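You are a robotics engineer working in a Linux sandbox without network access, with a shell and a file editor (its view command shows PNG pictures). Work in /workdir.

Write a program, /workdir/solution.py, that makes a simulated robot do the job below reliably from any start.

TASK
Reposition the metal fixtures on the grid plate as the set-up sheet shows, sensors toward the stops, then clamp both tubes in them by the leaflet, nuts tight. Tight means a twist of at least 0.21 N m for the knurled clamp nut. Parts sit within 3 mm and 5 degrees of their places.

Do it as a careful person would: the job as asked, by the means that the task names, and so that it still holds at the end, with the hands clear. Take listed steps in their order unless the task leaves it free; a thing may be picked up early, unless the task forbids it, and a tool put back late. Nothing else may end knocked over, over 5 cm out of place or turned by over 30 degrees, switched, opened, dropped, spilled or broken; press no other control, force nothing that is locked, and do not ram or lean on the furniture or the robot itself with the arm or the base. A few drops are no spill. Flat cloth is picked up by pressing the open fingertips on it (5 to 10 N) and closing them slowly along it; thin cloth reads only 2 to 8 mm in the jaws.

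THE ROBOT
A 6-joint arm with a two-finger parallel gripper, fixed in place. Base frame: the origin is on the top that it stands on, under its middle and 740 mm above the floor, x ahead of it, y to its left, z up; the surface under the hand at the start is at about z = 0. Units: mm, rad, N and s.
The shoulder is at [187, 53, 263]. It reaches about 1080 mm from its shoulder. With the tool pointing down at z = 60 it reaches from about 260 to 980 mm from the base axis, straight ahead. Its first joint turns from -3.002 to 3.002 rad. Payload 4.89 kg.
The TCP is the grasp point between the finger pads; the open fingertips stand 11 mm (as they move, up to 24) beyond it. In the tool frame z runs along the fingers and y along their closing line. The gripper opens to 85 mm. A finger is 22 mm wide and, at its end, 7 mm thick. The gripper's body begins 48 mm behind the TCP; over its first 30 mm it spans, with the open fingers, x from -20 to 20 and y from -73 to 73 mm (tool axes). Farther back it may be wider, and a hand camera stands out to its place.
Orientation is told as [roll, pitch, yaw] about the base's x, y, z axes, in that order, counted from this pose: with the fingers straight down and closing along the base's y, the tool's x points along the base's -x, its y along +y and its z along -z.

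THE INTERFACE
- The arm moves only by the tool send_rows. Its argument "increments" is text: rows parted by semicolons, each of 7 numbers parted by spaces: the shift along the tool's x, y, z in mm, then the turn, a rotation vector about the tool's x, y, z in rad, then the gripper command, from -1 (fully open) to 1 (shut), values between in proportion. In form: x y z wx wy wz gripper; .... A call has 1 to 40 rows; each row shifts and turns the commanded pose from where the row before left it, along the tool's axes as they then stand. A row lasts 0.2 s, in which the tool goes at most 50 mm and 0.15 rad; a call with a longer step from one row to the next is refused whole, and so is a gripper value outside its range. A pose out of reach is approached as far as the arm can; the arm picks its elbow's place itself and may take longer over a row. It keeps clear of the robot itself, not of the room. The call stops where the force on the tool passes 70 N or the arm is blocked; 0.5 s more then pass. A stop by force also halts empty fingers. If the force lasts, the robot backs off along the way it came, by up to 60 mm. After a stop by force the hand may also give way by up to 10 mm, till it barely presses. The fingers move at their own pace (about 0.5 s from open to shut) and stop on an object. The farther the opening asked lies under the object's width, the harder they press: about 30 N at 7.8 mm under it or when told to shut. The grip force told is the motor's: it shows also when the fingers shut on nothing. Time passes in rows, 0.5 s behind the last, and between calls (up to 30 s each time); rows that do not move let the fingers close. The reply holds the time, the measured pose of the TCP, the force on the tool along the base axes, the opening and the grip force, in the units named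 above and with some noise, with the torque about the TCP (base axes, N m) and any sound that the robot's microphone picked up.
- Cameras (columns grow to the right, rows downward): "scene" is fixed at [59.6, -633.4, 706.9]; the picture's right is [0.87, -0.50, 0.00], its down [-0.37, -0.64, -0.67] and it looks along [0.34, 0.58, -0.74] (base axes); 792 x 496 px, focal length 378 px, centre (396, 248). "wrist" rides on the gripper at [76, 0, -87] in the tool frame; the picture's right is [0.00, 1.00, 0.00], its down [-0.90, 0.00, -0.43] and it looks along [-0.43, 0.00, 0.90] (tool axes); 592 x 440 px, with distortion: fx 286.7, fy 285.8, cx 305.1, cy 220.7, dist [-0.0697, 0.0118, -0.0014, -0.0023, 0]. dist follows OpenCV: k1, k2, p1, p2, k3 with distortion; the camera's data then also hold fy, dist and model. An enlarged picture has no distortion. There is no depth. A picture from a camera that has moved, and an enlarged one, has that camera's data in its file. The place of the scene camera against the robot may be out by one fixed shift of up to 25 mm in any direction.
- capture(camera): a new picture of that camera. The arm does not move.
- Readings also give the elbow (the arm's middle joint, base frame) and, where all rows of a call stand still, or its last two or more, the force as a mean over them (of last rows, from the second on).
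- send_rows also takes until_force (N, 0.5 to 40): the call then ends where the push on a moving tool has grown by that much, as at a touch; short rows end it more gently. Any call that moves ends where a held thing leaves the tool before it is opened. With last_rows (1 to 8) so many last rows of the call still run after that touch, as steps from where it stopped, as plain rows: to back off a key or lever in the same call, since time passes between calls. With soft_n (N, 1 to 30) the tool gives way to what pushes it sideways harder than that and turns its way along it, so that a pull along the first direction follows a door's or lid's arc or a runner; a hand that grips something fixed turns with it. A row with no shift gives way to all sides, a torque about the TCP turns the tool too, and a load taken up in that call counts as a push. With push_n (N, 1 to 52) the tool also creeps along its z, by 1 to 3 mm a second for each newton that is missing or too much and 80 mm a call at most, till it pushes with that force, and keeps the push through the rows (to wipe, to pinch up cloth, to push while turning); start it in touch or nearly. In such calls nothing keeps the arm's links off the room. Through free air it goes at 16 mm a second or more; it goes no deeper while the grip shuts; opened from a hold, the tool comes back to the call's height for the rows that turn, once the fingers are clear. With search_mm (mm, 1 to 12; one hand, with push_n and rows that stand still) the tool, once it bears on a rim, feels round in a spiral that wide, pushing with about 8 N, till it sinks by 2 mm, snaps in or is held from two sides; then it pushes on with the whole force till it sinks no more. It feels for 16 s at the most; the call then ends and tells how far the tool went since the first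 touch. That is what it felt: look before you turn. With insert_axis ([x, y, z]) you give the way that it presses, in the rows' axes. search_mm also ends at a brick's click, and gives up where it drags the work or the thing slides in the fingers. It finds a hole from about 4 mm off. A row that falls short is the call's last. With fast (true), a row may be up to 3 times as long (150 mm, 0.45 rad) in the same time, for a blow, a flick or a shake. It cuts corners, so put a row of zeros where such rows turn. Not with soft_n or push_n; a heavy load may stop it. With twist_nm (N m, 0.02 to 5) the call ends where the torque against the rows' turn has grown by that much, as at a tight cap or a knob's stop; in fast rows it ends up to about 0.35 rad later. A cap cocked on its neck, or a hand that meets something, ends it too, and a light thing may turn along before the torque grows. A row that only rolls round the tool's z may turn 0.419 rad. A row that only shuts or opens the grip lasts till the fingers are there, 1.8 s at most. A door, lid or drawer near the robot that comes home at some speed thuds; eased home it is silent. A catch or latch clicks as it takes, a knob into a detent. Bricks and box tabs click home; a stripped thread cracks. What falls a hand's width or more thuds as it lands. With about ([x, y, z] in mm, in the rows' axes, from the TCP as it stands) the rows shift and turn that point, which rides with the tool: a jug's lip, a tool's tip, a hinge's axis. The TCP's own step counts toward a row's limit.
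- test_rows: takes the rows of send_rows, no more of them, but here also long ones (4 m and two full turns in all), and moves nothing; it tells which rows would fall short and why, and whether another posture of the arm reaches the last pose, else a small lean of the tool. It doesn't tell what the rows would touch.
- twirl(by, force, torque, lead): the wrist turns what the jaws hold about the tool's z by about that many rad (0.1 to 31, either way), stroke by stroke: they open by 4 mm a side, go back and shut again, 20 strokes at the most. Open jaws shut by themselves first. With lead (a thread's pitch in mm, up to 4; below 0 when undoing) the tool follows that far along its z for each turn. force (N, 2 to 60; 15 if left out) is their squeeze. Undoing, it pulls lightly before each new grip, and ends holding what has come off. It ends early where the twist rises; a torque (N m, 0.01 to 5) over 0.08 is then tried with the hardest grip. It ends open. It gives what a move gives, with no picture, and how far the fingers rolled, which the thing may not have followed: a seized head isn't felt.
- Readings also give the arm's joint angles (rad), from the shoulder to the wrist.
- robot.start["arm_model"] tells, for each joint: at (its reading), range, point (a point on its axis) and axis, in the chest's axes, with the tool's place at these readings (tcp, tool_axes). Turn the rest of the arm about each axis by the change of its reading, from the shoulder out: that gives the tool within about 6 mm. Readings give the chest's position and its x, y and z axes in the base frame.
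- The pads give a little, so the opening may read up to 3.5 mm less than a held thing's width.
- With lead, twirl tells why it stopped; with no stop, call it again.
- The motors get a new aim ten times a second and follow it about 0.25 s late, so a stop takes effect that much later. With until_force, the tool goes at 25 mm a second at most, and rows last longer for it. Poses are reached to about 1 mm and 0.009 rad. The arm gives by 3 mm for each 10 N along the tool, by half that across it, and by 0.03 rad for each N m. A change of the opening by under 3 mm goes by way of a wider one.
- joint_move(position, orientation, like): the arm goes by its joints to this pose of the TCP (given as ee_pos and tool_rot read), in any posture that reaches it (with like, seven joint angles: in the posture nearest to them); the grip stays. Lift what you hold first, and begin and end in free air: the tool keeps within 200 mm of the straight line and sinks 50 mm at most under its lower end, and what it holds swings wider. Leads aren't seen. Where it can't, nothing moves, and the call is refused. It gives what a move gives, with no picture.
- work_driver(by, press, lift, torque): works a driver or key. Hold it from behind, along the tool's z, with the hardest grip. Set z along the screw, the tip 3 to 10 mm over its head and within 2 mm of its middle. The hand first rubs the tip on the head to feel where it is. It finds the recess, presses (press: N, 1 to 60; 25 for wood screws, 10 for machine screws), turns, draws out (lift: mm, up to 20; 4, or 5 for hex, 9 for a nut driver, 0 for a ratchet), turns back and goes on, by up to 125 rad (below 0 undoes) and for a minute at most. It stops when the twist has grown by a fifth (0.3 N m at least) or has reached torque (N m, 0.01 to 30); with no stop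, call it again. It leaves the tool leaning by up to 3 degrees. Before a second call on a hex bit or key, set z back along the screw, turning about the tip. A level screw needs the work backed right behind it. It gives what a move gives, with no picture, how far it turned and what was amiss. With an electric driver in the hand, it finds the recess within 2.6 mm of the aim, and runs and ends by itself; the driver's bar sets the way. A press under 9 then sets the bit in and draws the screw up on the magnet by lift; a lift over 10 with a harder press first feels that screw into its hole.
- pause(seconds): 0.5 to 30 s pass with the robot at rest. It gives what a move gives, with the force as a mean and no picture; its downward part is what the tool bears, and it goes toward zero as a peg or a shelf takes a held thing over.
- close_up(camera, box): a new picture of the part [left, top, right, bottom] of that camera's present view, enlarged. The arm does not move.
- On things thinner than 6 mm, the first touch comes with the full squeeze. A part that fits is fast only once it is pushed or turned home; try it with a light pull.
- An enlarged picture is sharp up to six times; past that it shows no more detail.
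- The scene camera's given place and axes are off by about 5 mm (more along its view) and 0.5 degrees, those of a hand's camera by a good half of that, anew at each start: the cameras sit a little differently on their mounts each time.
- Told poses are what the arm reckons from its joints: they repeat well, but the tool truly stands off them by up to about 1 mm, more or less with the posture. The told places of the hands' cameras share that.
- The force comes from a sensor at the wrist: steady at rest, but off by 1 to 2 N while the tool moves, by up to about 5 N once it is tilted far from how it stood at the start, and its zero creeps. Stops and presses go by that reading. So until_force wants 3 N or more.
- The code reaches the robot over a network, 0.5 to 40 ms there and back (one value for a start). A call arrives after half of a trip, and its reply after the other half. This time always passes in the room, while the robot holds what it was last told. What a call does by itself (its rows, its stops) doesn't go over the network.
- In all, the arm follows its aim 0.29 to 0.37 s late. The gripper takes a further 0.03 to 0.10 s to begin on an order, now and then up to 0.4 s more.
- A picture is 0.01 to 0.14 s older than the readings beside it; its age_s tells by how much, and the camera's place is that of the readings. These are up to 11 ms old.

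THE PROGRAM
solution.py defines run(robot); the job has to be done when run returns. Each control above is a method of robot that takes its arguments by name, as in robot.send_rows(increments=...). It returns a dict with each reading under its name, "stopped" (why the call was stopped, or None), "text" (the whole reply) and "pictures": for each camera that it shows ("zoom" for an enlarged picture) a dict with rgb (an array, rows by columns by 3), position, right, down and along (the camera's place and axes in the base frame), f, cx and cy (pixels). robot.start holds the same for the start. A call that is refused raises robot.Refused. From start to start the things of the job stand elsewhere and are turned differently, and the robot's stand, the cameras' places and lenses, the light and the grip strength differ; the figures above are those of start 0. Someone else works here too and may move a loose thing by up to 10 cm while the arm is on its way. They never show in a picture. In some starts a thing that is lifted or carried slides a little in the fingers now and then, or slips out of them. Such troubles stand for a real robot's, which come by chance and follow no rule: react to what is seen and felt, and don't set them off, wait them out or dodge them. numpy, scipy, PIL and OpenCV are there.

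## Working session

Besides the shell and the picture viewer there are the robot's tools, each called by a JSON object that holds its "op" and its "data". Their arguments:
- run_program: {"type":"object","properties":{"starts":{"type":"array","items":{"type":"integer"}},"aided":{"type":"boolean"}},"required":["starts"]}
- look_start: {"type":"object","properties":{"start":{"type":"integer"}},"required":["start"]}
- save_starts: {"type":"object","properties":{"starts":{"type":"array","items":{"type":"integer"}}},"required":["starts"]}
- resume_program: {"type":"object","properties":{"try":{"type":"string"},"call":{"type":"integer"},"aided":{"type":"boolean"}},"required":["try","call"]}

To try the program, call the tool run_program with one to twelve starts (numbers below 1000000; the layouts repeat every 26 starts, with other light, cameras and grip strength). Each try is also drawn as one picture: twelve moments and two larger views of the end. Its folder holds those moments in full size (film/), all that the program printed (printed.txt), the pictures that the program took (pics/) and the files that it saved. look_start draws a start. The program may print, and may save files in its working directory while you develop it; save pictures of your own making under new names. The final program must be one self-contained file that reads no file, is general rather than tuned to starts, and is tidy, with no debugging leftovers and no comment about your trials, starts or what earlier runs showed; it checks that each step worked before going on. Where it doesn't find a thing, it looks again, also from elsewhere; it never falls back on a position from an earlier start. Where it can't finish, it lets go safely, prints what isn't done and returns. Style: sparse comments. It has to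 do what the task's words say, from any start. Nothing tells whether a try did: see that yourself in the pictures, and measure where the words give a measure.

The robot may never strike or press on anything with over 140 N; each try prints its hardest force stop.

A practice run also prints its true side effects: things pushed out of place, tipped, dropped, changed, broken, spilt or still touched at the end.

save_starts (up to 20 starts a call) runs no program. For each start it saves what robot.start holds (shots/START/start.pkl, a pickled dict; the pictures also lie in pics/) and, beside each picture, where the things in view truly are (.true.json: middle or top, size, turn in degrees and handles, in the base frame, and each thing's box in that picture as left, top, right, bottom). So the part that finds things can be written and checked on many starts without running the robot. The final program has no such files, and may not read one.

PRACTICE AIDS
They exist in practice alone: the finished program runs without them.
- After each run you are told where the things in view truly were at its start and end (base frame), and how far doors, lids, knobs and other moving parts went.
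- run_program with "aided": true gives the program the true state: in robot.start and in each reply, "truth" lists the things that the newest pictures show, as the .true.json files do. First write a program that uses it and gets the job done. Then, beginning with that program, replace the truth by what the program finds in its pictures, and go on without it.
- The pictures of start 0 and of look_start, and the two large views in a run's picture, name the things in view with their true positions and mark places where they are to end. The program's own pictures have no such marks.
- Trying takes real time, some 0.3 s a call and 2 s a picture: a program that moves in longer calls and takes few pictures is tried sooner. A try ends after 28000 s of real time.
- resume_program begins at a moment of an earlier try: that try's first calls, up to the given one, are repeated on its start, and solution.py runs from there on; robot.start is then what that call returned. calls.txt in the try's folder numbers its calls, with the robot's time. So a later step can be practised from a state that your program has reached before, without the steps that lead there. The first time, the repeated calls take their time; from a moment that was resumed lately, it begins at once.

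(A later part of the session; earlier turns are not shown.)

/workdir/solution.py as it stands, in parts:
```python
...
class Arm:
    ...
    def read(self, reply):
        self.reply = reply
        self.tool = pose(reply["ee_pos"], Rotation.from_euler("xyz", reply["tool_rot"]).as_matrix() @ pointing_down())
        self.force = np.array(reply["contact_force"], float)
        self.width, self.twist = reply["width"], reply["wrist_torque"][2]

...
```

{"op": "run_program", "data": {"starts": [52,55,57,62,64,66,71,77,79,82]}}

```text
start 52: the program ran to its end; ended at 1226 s after 520 calls; force stops 0; side effects: none; picture: runs/033_start52/film.png
truly, at the start (base frame, mm): vee fixture middle [385.0, 4.0, 30.0], turned -135.0 degrees; vee fixture middle [640.0, -251.0, 30.0], turned -135.0 degrees; vee fixture middle [442.0, 60.0, 30.0], turned -135.0 degrees; vee fixture middle [696.0, -194.0, 30.0], turned -135.0 degrees; end stop middle [615.0, 41.0, 10.0], turned -17.0 degrees; end stop middle [725.0, -166.0, 43.0], turned -135.0 degrees; sensor post middle [301.0, -118.0, 38.0], turned 14.0 degrees; sensor post middle [701.0, -369.0, 38.0], turned -54.0 degrees; cut tube middle [277.0, 168.0, 31.0], turned 45.0 degrees; cut tube middle [317.0, 136.0, 31.0], turned 45.0 degrees; clamp strap middle [801.0, -260.0, 10.0], turned 114.0 degrees; thick washer middle [752.0, -403.0, 4.0], turned 40.0 degrees; clamp strap middle [917.0, -318.0, 10.0], turned 29.0 degrees; thick washer middle [596.0, -506.0, 4.0], turned -12.0 degrees; knurled clamp nut middle [505.0, -421.0, 10.0], turned -144.0 degrees; knurled clamp nut middle [463.0, -478.0, 10.0], turned -22.0 degrees
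truly, at the end (base frame, mm): vee fixture middle [442.0, -81.0, 29.0], turned 135.0 degrees; vee fixture middle [555.0, -195.0, 29.0], turned -45.0 degrees; vee fixture middle [499.0, -25.0, 29.0], turned -45.0 degrees; vee fixture middle [612.0, -138.0, 29.0], turned 135.0 degrees; end stop middle [470.0, 3.0, 43.0], turned 135.0 degrees; end stop middle [414.0, -53.0, 43.0], turned -45.0 degrees; sensor post middle [580.0, -219.0, 43.0], turned -45.0 degrees; sensor post middle [636.0, -163.0, 43.0], turned -45.0 degrees; cut tube middle [492.0, -132.0, 55.0], turned -45.0 degrees; cut tube middle [549.0, -75.0, 55.0], turned -45.0 degrees; clamp strap middle [498.0, -82.0, 70.0], turned 134.0 degrees; clamp strap middle [554.0, -138.0, 70.0], turned 135.0 degrees; thick washer middle [555.0, -138.0, 84.0], turned 17.0 degrees; knurled clamp nut middle [499.0, -81.0, 97.0], turned 83.0 degrees; knurled clamp nut middle [555.0, -138.0, 98.0], turned -116.0 degrees; leaflet middle [883.0, -72.0, 133.0], turned -45.0 degrees
vee: it slipped out
vee: it slipped out
vee: it slipped out
vee: it has to be laid down elsewhere for a proper grip
vee: it slipped out
The nuts bear 0.48 and 0.51 N m.

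start 55: the program ran to its end; ended at 1027 s after 406 calls; force stops 0; side effects: none; picture: runs/033_start55/film.png
truly, at the start (base frame, mm): vee fixture middle [421.0, -32.0, 30.0], turned -135.0 degrees; vee fixture middle [675.0, -286.0, 30.0], turned -135.0 degrees; vee fixture middle [537.0, 92.0, 25.0], turned 23.0 degrees; vee fixture middle [732.0, -230.0, 30.0], turned -135.0 degrees; end stop middle [506.0, 53.0, 43.0], turned -135.0 degrees; end stop middle [760.0, -202.0, 43.0], turned -135.0 degrees; sensor post middle [474.0, -363.0, 38.0], turned -9.0 degrees; sensor post middle [825.0, -537.0, 38.0], turned 130.0 degrees; cut tube middle [313.0, 133.0, 31.0], turned 45.0 degrees; cut tube middle [353.0, 101.0, 31.0], turned 45.0 degrees; clamp strap middle [838.0, -312.0, 10.0], turned -40.0 degrees; thick washer middle [563.0, -458.0, 4.0], turned 122.0 degrees; clamp strap middle [938.0, -400.0, 10.0], turned 91.0 degrees; thick washer middle [757.0, -429.0, 4.0], turned 155.0 degrees; knurled clamp nut middle [570.0, -400.0, 10.0], turned 41.0 degrees; knurled clamp nut middle [581.0, -511.0, 10.0], turned 140.0 degrees
truly, at the end (base frame, mm): vee fixture middle [477.0, -117.0, 30.0], turned -45.0 degrees; vee fixture middle [590.0, -230.0, 29.0], turned -45.0 degrees; vee fixture middle [534.0, -60.0, 30.0], turned 135.0 degrees; vee fixture middle [647.0, -173.0, 30.0], turned 135.0 degrees; end stop middle [506.0, -32.0, 43.0], turned -45.0 degrees; end stop middle [449.0, -88.0, 43.0], turned -45.0 degrees; sensor post middle [672.0, -198.0, 43.0], turned -45.0 degrees; sensor post middle [615.0, -255.0, 43.0], turned -45.0 degrees; cut tube middle [527.0, -167.0, 55.0], turned -45.0 degrees; cut tube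 middle [584.0, -110.0, 55.0], turned -45.0 degrees; clamp strap middle [534.0, -116.0, 70.0], turned -45.0 degrees; thick washer middle [535.0, -116.0, 84.0], turned 152.0 degrees; clamp strap middle [591.0, -173.0, 70.0], turned -45.0 degrees; thick washer middle [591.0, -172.0, 84.0], turned 167.0 degrees; knurled clamp nut middle [534.0, -117.0, 98.0], turned -47.0 degrees; knurled clamp nut middle [590.0, -173.0, 98.0], turned 62.0 degrees
The nuts bear 0.41 and 0.46 N m.

start 57: the program ran to its end; ended at 993 s after 410 calls; force stops 0; side effects: none; picture: runs/033_start57/film.png
truly, at the start (base frame, mm): vee fixture middle [275.0, -270.0, 30.0], turned 180.0 degrees; vee fixture middle [275.0, -630.0, 30.0], turned 180.0 degrees; vee fixture middle [439.0, -243.0, 25.0], turned 2.0 degrees; vee fixture middle [355.0, -630.0, 30.0], turned 180.0 degrees; end stop middle [395.0, -270.0, 43.0], turned 180.0 degrees; end stop middle [456.0, -619.0, 10.0], turned 97.0 degrees; sensor post middle [298.0, -194.0, 38.0], turned -95.0 degrees; sensor post middle [270.0, -810.0, 38.0], turned 104.0 degrees; cut tube middle [315.0, -77.0, 31.0], turned 0.0 degrees; cut tube middle [321.0, -128.0, 31.0], turned 0.0 degrees; clamp strap middle [385.0, -758.0, 10.0], turned -90.0 degrees; thick washer middle [203.0, -802.0, 4.0], turned 118.0 degrees; clamp strap middle [421.0, -917.0, 10.0], turned 28.0 degrees; thick washer middle [320.0, -715.0, 4.0], turned -117.0 degrees; knurled clamp nut middle [68.0, -627.0, 10.0], turned -80.0 degrees; knurled clamp nut middle [104.0, -703.0, 10.0], turned 154.0 degrees
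truly, at the end (base frame, mm): vee fixture middle [255.0, -370.0, 30.0], turned -90.0 degrees; vee fixture middle [255.0, -530.0, 29.0], turned -90.0 degrees; vee fixture middle [335.0, -370.0, 30.0], turned -90.0 degrees; vee fixture middle [335.0, -530.0, 30.0], turned -90.0 degrees; end stop middle [335.0, -330.0, 43.0], turned -90.0 degrees; end stop middle [255.0, -330.0, 43.0], turned -90.0 degrees; sensor post middle [255.0, -565.0, 43.0], turned -90.0 degrees; sensor post middle [335.0, -565.0, 43.0], turned -90.0 degrees; cut tube middle [255.0, -441.0, 55.0], turned -90.0 degrees; cut tube middle [335.0, -441.0, 55.0], turned -90.0 degrees; clamp strap middle [296.0, -411.0, 70.0], turned -90.0 degrees; thick washer middle [296.0, -490.0, 84.0], turned 133.0 degrees; clamp strap middle [296.0, -490.0, 70.0], turned 90.0 degrees; knurled clamp nut middle [295.0, -410.0, 98.0], turned 178.0 degrees; knurled clamp nut middle [295.0, -490.0, 98.0], turned 51.0 degrees; leaflet middle [578.0, -689.0, 133.0], turned -90.0 degrees
The nuts bear 0.66 and 0.43 N m.

start 62: the program ran to its end; ended at 1062 s after 429 calls; force stops 0; side effects: none; picture: runs/033_start62/film.png
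truly, at the start (base frame, mm): vee fixture middle [421.0, -32.0, 30.0], turned -135.0 degrees; vee fixture middle [675.0, -286.0, 30.0], turned -135.0 degrees; vee fixture middle [477.0, 25.0, 30.0], turned -135.0 degrees; vee fixture middle [732.0, -230.0, 30.0], turned -135.0 degrees; end stop middle [506.0, 53.0, 43.0], turned -135.0 degrees; end stop middle [760.0, -202.0, 43.0], turned -135.0 degrees; sensor post middle [301.0, -224.0, 38.0], turned 21.0 degrees; sensor post middle [473.0, -304.0, 38.0], turned -176.0 degrees; cut tube middle [239.0, 202.0, 15.0], turned -62.0 degrees; cut tube middle [353.0, 101.0, 31.0], turned 45.0 degrees; clamp strap middle [808.0, -359.0, 10.0], turned -48.0 degrees; thick washer middle [701.0, -464.0, 4.0], turned 175.0 degrees; clamp strap middle [682.0, -415.0, 10.0], turned 140.0 degrees; thick washer middle [956.0, -384.0, 4.0], turned 25.0 degrees; knurled clamp nut middle [572.0, -484.0, 10.0], turned 171.0 degrees; knurled clamp nut middle [653.0, -553.0, 10.0], turned -166.0 degrees
truly, at the end (base frame, mm): vee fixture middle [478.0, -117.0, 29.0], turned -45.0 degrees; vee fixture middle [590.0, -230.0, 29.0], turned -45.0 degrees; vee fixture middle [534.0, -60.0, 29.0], turned 135.0 degrees; vee fixture middle [647.0, -173.0, 29.0], turned 135.0 degrees; end stop middle [505.0, -32.0, 43.0], turned -45.0 degrees; end stop middle [449.0, -89.0, 43.0], turned -45.0 degrees; sensor post middle [615.0, -254.0, 43.0], turned -45.0 degrees; sensor post middle [672.0, -198.0, 43.0], turned -45.0 degrees; cut tube middle [527.0, -166.0, 55.0], turned -45.0 degrees; cut tube middle [584.0, -110.0, 55.0], turned -45.0 degrees; clamp strap middle [591.0, -173.0, 70.0], turned -45.0 degrees; thick washer middle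 [534.0, -116.0, 84.0], turned -169.0 degrees; clamp strap middle [534.0, -116.0, 70.0], turned -46.0 degrees; thick washer middle [590.0, -173.0, 84.0], turned 24.0 degrees; knurled clamp nut middle [534.0, -117.0, 98.0], turned 83.0 degrees; knurled clamp nut middle [590.0, -173.0, 98.0], turned 101.0 degrees
vee: it slipped out
sensor: it is not seen where it should be
The nuts bear 0.41 and 0.46 N m.

start 64: the program ran to its end; ended at 1015 s after 400 calls; force stops 0; side effects: none; picture: runs/033_start64/film.png
truly, at the start (base frame, mm): vee fixture middle [275.0, -270.0, 30.0], turned -180.0 degrees; vee fixture middle [275.0, -630.0, 30.0], turned -180.0 degrees; vee fixture middle [355.0, -270.0, 30.0], turned -180.0 degrees; vee fixture middle [355.0, -630.0, 30.0], turned -180.0 degrees; end stop middle [461.0, -291.0, 10.0], turned -1.0 degrees; end stop middle [395.0, -630.0, 43.0], turned -180.0 degrees; sensor post middle [148.0, -318.0, 38.0], turned 3.0 degrees; sensor post middle [67.0, -441.0, 38.0], turned -55.0 degrees; cut tube middle [315.0, -77.0, 31.0], turned 0.0 degrees; cut tube middle [340.0, -181.0, 12.0], turned -166.0 degrees; clamp strap middle [320.0, -753.0, 10.0], turned 69.0 degrees; thick washer middle [131.0, -575.0, 4.0], turned -75.0 degrees; clamp strap middle [379.0, -859.0, 10.0], turned -145.0 degrees; thick washer middle [97.0, -712.0, 4.0], turned 79.0 degrees; knurled clamp nut middle [212.0, -740.0, 10.0], turned -32.0 degrees; knurled clamp nut middle [34.0, -720.0, 10.0], turned 36.0 degrees
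truly, at the end (base frame, mm): vee fixture middle [255.0, -370.0, 29.0], turned -90.0 degrees; vee fixture middle [255.0, -530.0, 29.0], turned -90.0 degrees; vee fixture middle [335.0, -370.0, 29.0], turned -90.0 degrees; vee fixture middle [335.0, -530.0, 29.0], turned 90.0 degrees; end stop middle [335.0, -330.0, 43.0], turned 90.0 degrees; end stop middle [255.0, -330.0, 43.0], turned -90.0 degrees; sensor post middle [255.0, -565.0, 43.0], turned -90.0 degrees; sensor post middle [335.0, -565.0, 43.0], turned -90.0 degrees; cut tube middle [255.0, -440.0, 55.0], turned -90.0 degrees; cut tube middle [335.0, -441.0, 55.0], turned -90.0 degrees; clamp strap middle [294.0, -410.0, 70.0], turned 89.0 degrees; clamp strap middle [294.0, -489.0, 70.0], turned -90.0 degrees; thick washer middle [295.0, -490.0, 84.0], turned 109.0 degrees; knurled clamp nut middle [295.0, -410.0, 98.0], turned -116.0 degrees; knurled clamp nut middle [295.0, -490.0, 98.0], turned -35.0 degrees; leaflet middle [579.0, -676.0, 133.0], turned -91.0 degrees
The nuts bear 0.50 and 0.44 N m.

start 66: the program ran to its end; ended at 1038 s after 422 calls; force stops 0; side effects: none; picture: runs/033_start66/film.png
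truly, at the start (base frame, mm): vee fixture middle [205.0, -300.0, 30.0], turned -90.0 degrees; vee fixture middle [225.0, -680.0, 30.0], turned 180.0 degrees; vee fixture middle [305.0, -320.0, 30.0], turned 180.0 degrees; vee fixture middle [305.0, -680.0, 30.0], turned 180.0 degrees; end stop middle [345.0, -320.0, 43.0], turned 180.0 degrees; end stop middle [345.0, -680.0, 43.0], turned 180.0 degrees; sensor post middle [128.0, -512.0, 43.0], turned 110.0 degrees; sensor post middle [270.0, -916.0, 38.0], turned -108.0 degrees; cut tube middle [265.0, -127.0, 31.0], turned 0.0 degrees; cut tube middle [271.0, -178.0, 31.0], turned 0.0 degrees; clamp strap middle [297.0, -784.0, 10.0], turned 71.0 degrees; thick washer middle [70.0, -932.0, 4.0], turned 124.0 degrees; clamp strap middle [150.0, -784.0, 10.0], turned -92.0 degrees; thick washer middle [359.0, -881.0, 4.0], turned -134.0 degrees; knurled clamp nut middle [6.0, -777.0, 10.0], turned -28.0 degrees; knurled clamp nut middle [158.0, -920.0, 10.0], turned 149.0 degrees
truly, at the end (base frame, mm): vee fixture middle [205.0, -420.0, 30.0], turned -90.0 degrees; vee fixture middle [205.0, -580.0, 30.0], turned -90.0 degrees; vee fixture middle [285.0, -420.0, 30.0], turned 90.0 degrees; vee fixture middle [285.0, -580.0, 30.0], turned 90.0 degrees; end stop middle [285.0, -380.0, 43.0], turned -90.0 degrees; end stop middle [205.0, -380.0, 43.0], turned -90.0 degrees; sensor post middle [285.0, -615.0, 43.0], turned -90.0 degrees; sensor post middle [205.0, -615.0, 43.0], turned -90.0 degrees; cut tube middle [205.0, -491.0, 55.0], turned -90.0 degrees; cut tube middle [285.0, -492.0, 55.0], turned -90.0 degrees; clamp strap middle [246.0, -460.0, 70.0], turned 89.0 degrees; thick washer middle [245.0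, -539.0, 84.0], turned -103.0 degrees; clamp strap middle [246.0, -539.0, 70.0], turned 90.0 degrees; knurled clamp nut middle [245.0, -460.0, 98.0], turned -150.0 degrees; knurled clamp nut middle [245.0, -540.0, 98.0], turned 34.0 degrees; leaflet middle [527.0, -685.0, 133.0], turned -89.0 degrees
The nuts bear 0.47 and 0.45 N m.

start 71: the program ran to its end; ended at 1060 s after 429 calls; force stops 0; side effects: none; picture: runs/033_start71/film.png
truly, at the start (base frame, mm): vee fixture middle [275.0, -270.0, 30.0], turned -180.0 degrees; vee fixture middle [275.0, -630.0, 30.0], turned -180.0 degrees; vee fixture middle [355.0, -270.0, 30.0], turned -180.0 degrees; vee fixture middle [355.0, -630.0, 30.0], turned -180.0 degrees; end stop middle [395.0, -270.0, 43.0], turned -180.0 degrees; end stop middle [461.0, -529.0, 10.0], turned 0.0 degrees; sensor post middle [127.0, -518.0, 19.0], turned 169.0 degrees; sensor post middle [47.0, -573.0, 38.0], turned -56.0 degrees; cut tube middle [320.0, 15.0, 16.0], turned -73.0 degrees; cut tube middle [321.0, -128.0, 31.0], turned 0.0 degrees; clamp strap middle [121.0, -853.0, 10.0], turned -49.0 degrees; thick washer middle [250.0, -699.0, 4.0], turned -122.0 degrees; clamp strap middle [379.0, -865.0, 10.0], turned 149.0 degrees; thick washer middle [352.0, -764.0, 4.0], turned 119.0 degrees; knurled clamp nut middle [149.0, -763.0, 10.0], turned -68.0 degrees; knurled clamp nut middle [271.0, -785.0, 10.0], turned -53.0 degrees
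truly, at the end (base frame, mm): vee fixture middle [255.0, -370.0, 30.0], turned -90.0 degrees; vee fixture middle [255.0, -530.0, 30.0], turned -90.0 degrees; vee fixture middle [335.0, -370.0, 30.0], turned 90.0 degrees; vee fixture middle [335.0, -530.0, 30.0], turned -90.0 degrees; end stop middle [335.0, -330.0, 43.0], turned -90.0 degrees; end stop middle [255.0, -330.0, 43.0], turned 90.0 degrees; sensor post middle [335.0, -565.0, 43.0], turned -90.0 degrees; sensor post middle [255.0, -565.0, 43.0], turned -90.0 degrees; cut tube middle [255.0, -441.0, 55.0], turned -90.0 degrees; cut tube middle [335.0, -441.0, 55.0], turned -90.0 degrees; clamp strap middle [295.0, -490.0, 70.0], turned 90.0 degrees; clamp strap middle [295.0, -410.0, 70.0], turned 90.0 degrees; thick washer middle [295.0, -489.0, 84.0], turned 119.0 degrees; knurled clamp nut middle [295.0, -490.0, 98.0], turned -165.0 degrees; knurled clamp nut middle [295.0, -410.0, 98.0], turned -159.0 degrees; leaflet middle [593.0, -681.0, 133.0], turned -92.0 degrees
The nuts bear 0.53 and 0.41 N m.

start 77: the program ran to its end; ended at 1032 s after 398 calls; force stops 0; side effects: none; picture: runs/033_start77/film.png
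truly, at the start (base frame, mm): vee fixture middle [385.0, 4.0, 30.0], turned -135.0 degrees; vee fixture middle [640.0, -251.0, 30.0], turned -135.0 degrees; vee fixture middle [502.0, 145.0, 10.0], turned -116.0 degrees; vee fixture middle [696.0, -194.0, 30.0], turned -135.0 degrees; end stop middle [470.0, 88.0, 43.0], turned -135.0 degrees; end stop middle [725.0, -166.0, 43.0], turned -135.0 degrees; sensor post middle [481.0, -295.0, 15.0], turned 115.0 degrees; sensor post middle [808.0, -362.0, 38.0], turned -16.0 degrees; cut tube middle [277.0, 168.0, 31.0], turned 45.0 degrees; cut tube middle [317.0, 136.0, 31.0], turned 45.0 degrees; clamp strap middle [776.0, -256.0, 10.0], turned -1.0 degrees; thick washer middle [435.0, -313.0, 4.0], turned -105.0 degrees; clamp strap middle [930.0, -344.0, 10.0], turned -133.0 degrees; thick washer middle [750.0, -121.0, 4.0], turned 142.0 degrees; knurled clamp nut middle [682.0, -365.0, 10.0], turned 4.0 degrees; knurled clamp nut middle [560.0, -383.0, 10.0], turned -154.0 degrees
truly, at the end (base frame, mm): vee fixture middle [442.0, -81.0, 30.0], turned -45.0 degrees; vee fixture middle [555.0, -194.0, 29.0], turned -45.0 degrees; vee fixture middle [499.0, -25.0, 30.0], turned 135.0 degrees; vee fixture middle [612.0, -138.0, 29.0], turned 135.0 degrees; end stop middle [470.0, 3.0, 43.0], turned -45.0 degrees; end stop middle [414.0, -53.0, 43.0], turned -45.0 degrees; sensor post middle [636.0, -163.0, 43.0], turned -45.0 degrees; sensor post middle [580.0, -219.0, 43.0], turned -45.0 degrees; cut tube middle [492.0, -131.0, 55.0], turned -45.0 degrees; cut tube middle [549.0, -75.0, 55.0], turned -45.0 degrees; clamp strap middle [498.0, -81.0, 70.0], turned 134.0 degrees; thick washer middle [498.0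, -82.0, 84.0], turned -84.0 degrees; clamp strap middle [555.0, -138.0, 70.0], turned -45.0 degrees; thick washer middle [555.0, -138.0, 84.0], turned 84.0 degrees; knurled clamp nut middle [555.0, -138.0, 98.0], turned -102.0 degrees; knurled clamp nut middle [499.0, -81.0, 98.0], turned 79.0 degrees
The nuts bear 0.58 and 0.57 N m.

start 79: the program ran to its end; ended at 1046 s after 421 calls; force stops 0; side effects: none; picture: runs/033_start79/film.png
truly, at the start (base frame, mm): vee fixture middle [385.0, 4.0, 30.0], turned -135.0 degrees; vee fixture middle [640.0, -251.0, 30.0], turned -135.0 degrees; vee fixture middle [442.0, 60.0, 30.0], turned -135.0 degrees; vee fixture middle [697.0, -194.0, 30.0], turned -135.0 degrees; end stop middle [541.0, 111.0, 10.0], turned 45.0 degrees; end stop middle [708.0, -54.0, 10.0], turned 43.0 degrees; sensor post middle [394.0, -232.0, 38.0], turned 147.0 degrees; sensor post middle [589.0, -420.0, 38.0], turned 128.0 degrees; cut tube middle [277.0, 168.0, 31.0], turned 45.0 degrees; cut tube middle [317.0, 136.0, 31.0], turned 45.0 degrees; clamp strap middle [820.0, -304.0, 10.0], turned -99.0 degrees; thick washer middle [539.0, -373.0, 4.0], turned 114.0 degrees; clamp strap middle [485.0, -478.0, 10.0], turned 169.0 degrees; thick washer middle [729.0, -265.0, 4.0], turned 101.0 degrees; knurled clamp nut middle [678.0, -451.0, 10.0], turned 71.0 degrees; knurled clamp nut middle [732.0, -397.0, 10.0], turned 24.0 degrees
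truly, at the end (base frame, mm): vee fixture middle [442.0, -81.0, 29.0], turned -45.0 degrees; vee fixture middle [555.0, -195.0, 29.0], turned -45.0 degrees; vee fixture middle [498.0, -25.0, 29.0], turned -45.0 degrees; vee fixture middle [612.0, -138.0, 29.0], turned -45.0 degrees; end stop middle [470.0, 4.0, 43.0], turned 135.0 degrees; end stop middle [413.0, -53.0, 43.0], turned -45.0 degrees; sensor post middle [580.0, -219.0, 43.0], turned -45.0 degrees; sensor post middle [637.0, -163.0, 43.0], turned -45.0 degrees; cut tube middle [492.0, -131.0, 55.0], turned -45.0 degrees; cut tube middle [549.0, -75.0, 55.0], turned -45.0 degrees; clamp strap middle [498.0, -82.0, 70.0], turned -45.0 degrees; thick washer middle [498.0, -81.0, 84.0], turned 129.0 degrees; clamp strap middle [554.0, -138.0, 70.0], turned -45.0 degrees; thick washer middle [555.0, -138.0, 84.0], turned 115.0 degrees; knurled clamp nut middle [555.0, -138.0, 98.0], turned -34.0 degrees; knurled clamp nut middle [499.0, -81.0, 98.0], turned -83.0 degrees
The nuts bear 0.51 and 0.51 N m.

start 82: the program ran to its end; ended at 960 s after 371 calls; force stops 0; side effects: none; picture: runs/033_start82/film.png
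truly, at the start (base frame, mm): vee fixture middle [385.0, 4.0, 30.0], turned -135.0 degrees; vee fixture middle [640.0, -251.0, 30.0], turned -135.0 degrees; vee fixture middle [442.0, 60.0, 30.0], turned -135.0 degrees; vee fixture middle [696.0, -194.0, 30.0], turned -135.0 degrees; end stop middle [470.0, 88.0, 43.0], turned -135.0 degrees; end stop middle [725.0, -166.0, 43.0], turned -135.0 degrees; sensor post middle [275.0, -220.0, 38.0], turned 150.0 degrees; sensor post middle [361.0, -185.0, 15.0], turned -1.0 degrees; cut tube middle [277.0, 168.0, 31.0], turned 45.0 degrees; cut tube middle [317.0, 136.0, 31.0], turned 45.0 degrees; clamp strap middle [793.0, -386.0, 10.0], turned -70.0 degrees; thick washer middle [745.0, -118.0, 4.0], turned -92.0 degrees; clamp strap middle [503.0, -385.0, 10.0], turned 77.0 degrees; thick washer middle [825.0, -230.0, 4.0], turned 83.0 degrees; knurled clamp nut middle [735.0, -304.0, 10.0], turned -84.0 degrees; knurled clamp nut middle [675.0, -410.0, 10.0], turned -151.0 degrees
truly, at the end (base frame, mm): vee fixture middle [442.0, -81.0, 30.0], turned -45.0 degrees; vee fixture middle [555.0, -195.0, 29.0], turned -45.0 degrees; vee fixture middle [499.0, -25.0, 30.0], turned 135.0 degrees; vee fixture middle [612.0, -138.0, 30.0], turned 135.0 degrees; end stop middle [470.0, 3.0, 43.0], turned -45.0 degrees; end stop middle [413.0, -53.0, 43.0], turned -45.0 degrees; sensor post middle [580.0, -219.0, 43.0], turned -44.0 degrees; sensor post middle [637.0, -163.0, 43.0], turned -45.0 degrees; cut tube middle [492.0, -131.0, 55.0], turned -45.0 degrees; cut tube middle [548.0, -75.0, 55.0], turned -45.0 degrees; clamp strap middle [555.0, -137.0, 70.0], turned -45.0 degrees; thick washer middle [499.0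, -81.0, 84.0], turned -165.0 degrees; clamp strap middle [499.0, -81.0, 70.0], turned 134.0 degrees; thick washer middle [555.0, -137.0, 84.0], turned 83.0 degrees; knurled clamp nut middle [499.0, -81.0, 98.0], turned 142.0 degrees; knurled clamp nut middle [555.0, -138.0, 98.0], turned 105.0 degrees
The nuts bear 0.51 and 0.55 N m.
```

View /workdir/runs/033_start52/film.png

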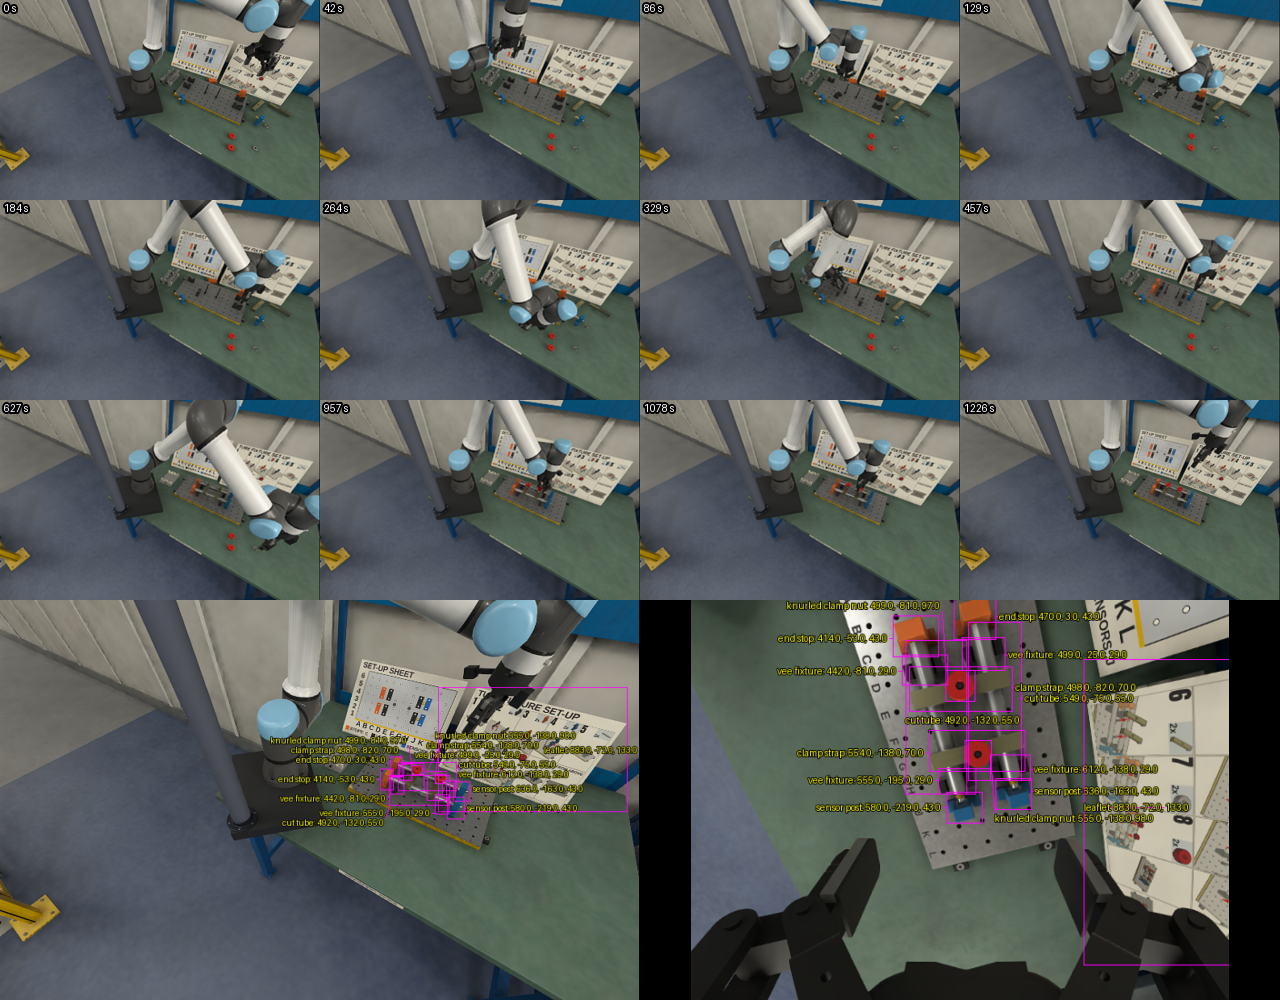

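```bash
cd /workdir; ls runs/033_start52 runs/033_start52/film; cmp solution.py tmp/final_v2.py && echo same; python3 - <<'E'
import json,glob
for f in sorted(glob.glob('/workdir/shots/0/pics/*.true.json'))[:1]:
    print(open(f).read()[:2500])
E
```

```text
runs/033_start52:
calls.txt
film
film.png
pics
printed.txt
solution.py

runs/033_start52/film:
00_0s.png
01_42s.png
02_86s.png
03_129s.png
04_184s.png
05_264s.png
06_329s.png
07_457s.png
08_627s.png
09_957s.png
10_1078s.png
11_1226s.png
same
{"time_s": 0.0, "things": [{"name": "vee fixture", "centre": [385.0, 4.0, 30.0], "size": [20.0, 52.0, 49.0], "yaw": -135.0, "tilt": 0, "foot_top_z": [5.0, 54.0], "box": [371, 201, 393, 220]}, {"name": "vee fixture", "centre": [640.0, -251.0, 30.0], "size": [20.0, 52.0, 49.0], "yaw": -135.0, "tilt": 0, "foot_top_z": [5.0, 54.0], "box": [512, 228, 538, 248]}, {"name": "vee fixture", "centre": [442.0, 60.0, 30.0], "size": [20.0, 52.0, 49.0], "yaw": -135.0, "tilt": 0, "foot_top_z": [5.0, 54.0], "box": [380, 183, 401, 201]}, {"name": "vee fixture", "centre": [696.0, -194.0, 30.0], "size": [20.0, 52.0, 49.0], "yaw": -135.0, "tilt": 0, "foot_top_z": [5.0, 54.0], "box": [514, 206, 538, 225]}, {"name": "end stop", "centre": [615.0, 41.0, 10.0], "size": [20.0, 52.0, 75.0], "yaw": -17.0, "tilt": 90, "foot_top_z": [0.0, 20.0], "box": [431, 176, 460, 190]}, {"name": "end stop", "centre": [725.0, -166.0, 43.0], "size": [20.0, 52.0, 75.0], "yaw": -135.0, "tilt": 0, "foot_top_z": [5.0, 80.0], "box": [515, 190, 538, 213]}, {"name": "sensor post", "centre": [301.0, -118.0, 38.0], "size": [42.0, 52.0, 75.0], "yaw": 14.0, "tilt": 0, "foot_top_z": [0.0, 75.0], "box": [366, 236, 387, 268]}, {"name": "sensor post", "centre": [701.0, -369.0, 38.0], "size": [42.0, 52.0, 75.0], "yaw": -54.0, "tilt": 0, "foot_top_z":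 [0.0, 75.0], "box": [572, 245, 594, 278]}, {"name": "cut tube", "centre": [277.0, 168.0, 31.0], "size": [200.0, 25.0, 25.0], "yaw": 45.0, "tilt": 0, "foot_top_z": [18.0, 43.0], "box": [299, 166, 337, 218]}, {"name": "cut tube", "centre": [317.0, 136.0, 31.0], "size": [200.0, 25.0, 25.0], "yaw": 45.0, "tilt": 0, "foot_top_z": [18.0, 43.0], "box": [319, 167, 354, 220]}, {"name": "clamp strap", "centre": [801.0, -260.0, 10.0], "size": [22.0, 124.0, 20.0], "yaw": 114.0, "tilt": 0, "foot_top_z": [0.0, 20.0], "box": [558, 207, 584, 243]}, {"name": "thick washer", "centre": [752.0, -403.0, 4.0], "size": [24.0, 24.0, 8.0], "yaw": 40.0, "tilt": 0, "foot_top_z": [0.0, 8.0], "box": [596, 266, 608, 276]}, {"name": "clamp strap", "centre": [917.0, -318.0, 10.0], "size": [22.0, 124.0, 20.0], "yaw": 29.0, "tilt": 0, "foot_top_z": [0.0, 20.0], "box": [593, 209, 648, 237]}, {"name": "thick washer", "centre": [596.0, -506.0, 4.0], "size": [24.0, 24.0, 8.0], "yaw": -12.0, "tilt": 0, "foot_top_z": [0.0, 8.0], "box": [584, 328, 597, 340]}, {"name": "knurled clamp nut", "centre": [505.0, -421.0, 10.0], "size": [32.0, 30.0, 20.0], "yaw": -144.0, "tilt": 0, "foot_top_z": [0.0, 20.0], "box": [5
```

```bash
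cd /workdir && python3 - <<'E'
import glob
from PIL import Image, ImageDraw
ims=[]
for s in (52,55,57,62,64,66,71,77,79,82):
    fs=sorted(glob.glob(f'runs/033_start{s}/pics/*.png'))
    im=Image.open(fs[-1]).convert('RGB'); im.thumbnail((400,300))
    ImageDraw.Draw(im).text((4,4),f'{s} {fs[-1].split("/")[-1]}',fill=(255,255,0))
    ims.append(im)
W=Image.new('RGB',(1600,900))
for i,im in enumerate(ims): W.paste(im,((i%4)*400,(i//4)*300))
W.save('tmp/end033.png')
E
grep -nE "#" solution.py | head -60; for s in 52 55 57 62 64 66 71 77 79 82; do echo $s $(grep -ciE "thud|crack|blocked" runs/033_start$s/calls.txt); done; sed -n 1,6p runs/033_start52/calls.txt | cut -c1-200
```

```text
37:# ---------------------------------------------------------------- geometry
89:# ---------------------------------------------------------------- pictures
148:# ---------------------------------------------------------------- boxes, for clearance and sight lines
228:# ---------------------------------------------------------------- the parts
357:# The places on the set-up sheet, in the leaflet's order, and how far each part slides down to its seat.
388:# ---------------------------------------------------------------- the grid plate
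508:# ---------------------------------------------------------------- the arm's reach
599:# ---------------------------------------------------------------- moving
601:GIVE = 0.35  # mm for each N
729:# ---------------------------------------------------------------- finding things in pictures
1035:# ---------------------------------------------------------------- what is known about the bench
1164:# ---------------------------------------------------------------- the hand camera
1193:        # The camera's told place has an offset of its own, so it is reckoned from the tool's.
1225:# ---------------------------------------------------------------- choosing grasps
1227:# closing axis, width, point between the pads, how far the fingertips may pass it, drawback
1427:# ---------------------------------------------------------------- looking round
1556:# ---------------------------------------------------------------- the job
1560:TIGHT, SEATED, FIRM = 0.28, 0.35, 0.4  # N m
52 0
55 0
57 0
62 0
64 0
66 0
71 0
77 0
79 0
82 0
1 3.9 s send_rows
2 4.0 s capture
3 7.0 s send_rows
4 7.0 s capture
5 10.8 s send_rows
6 10.9 s capture
```

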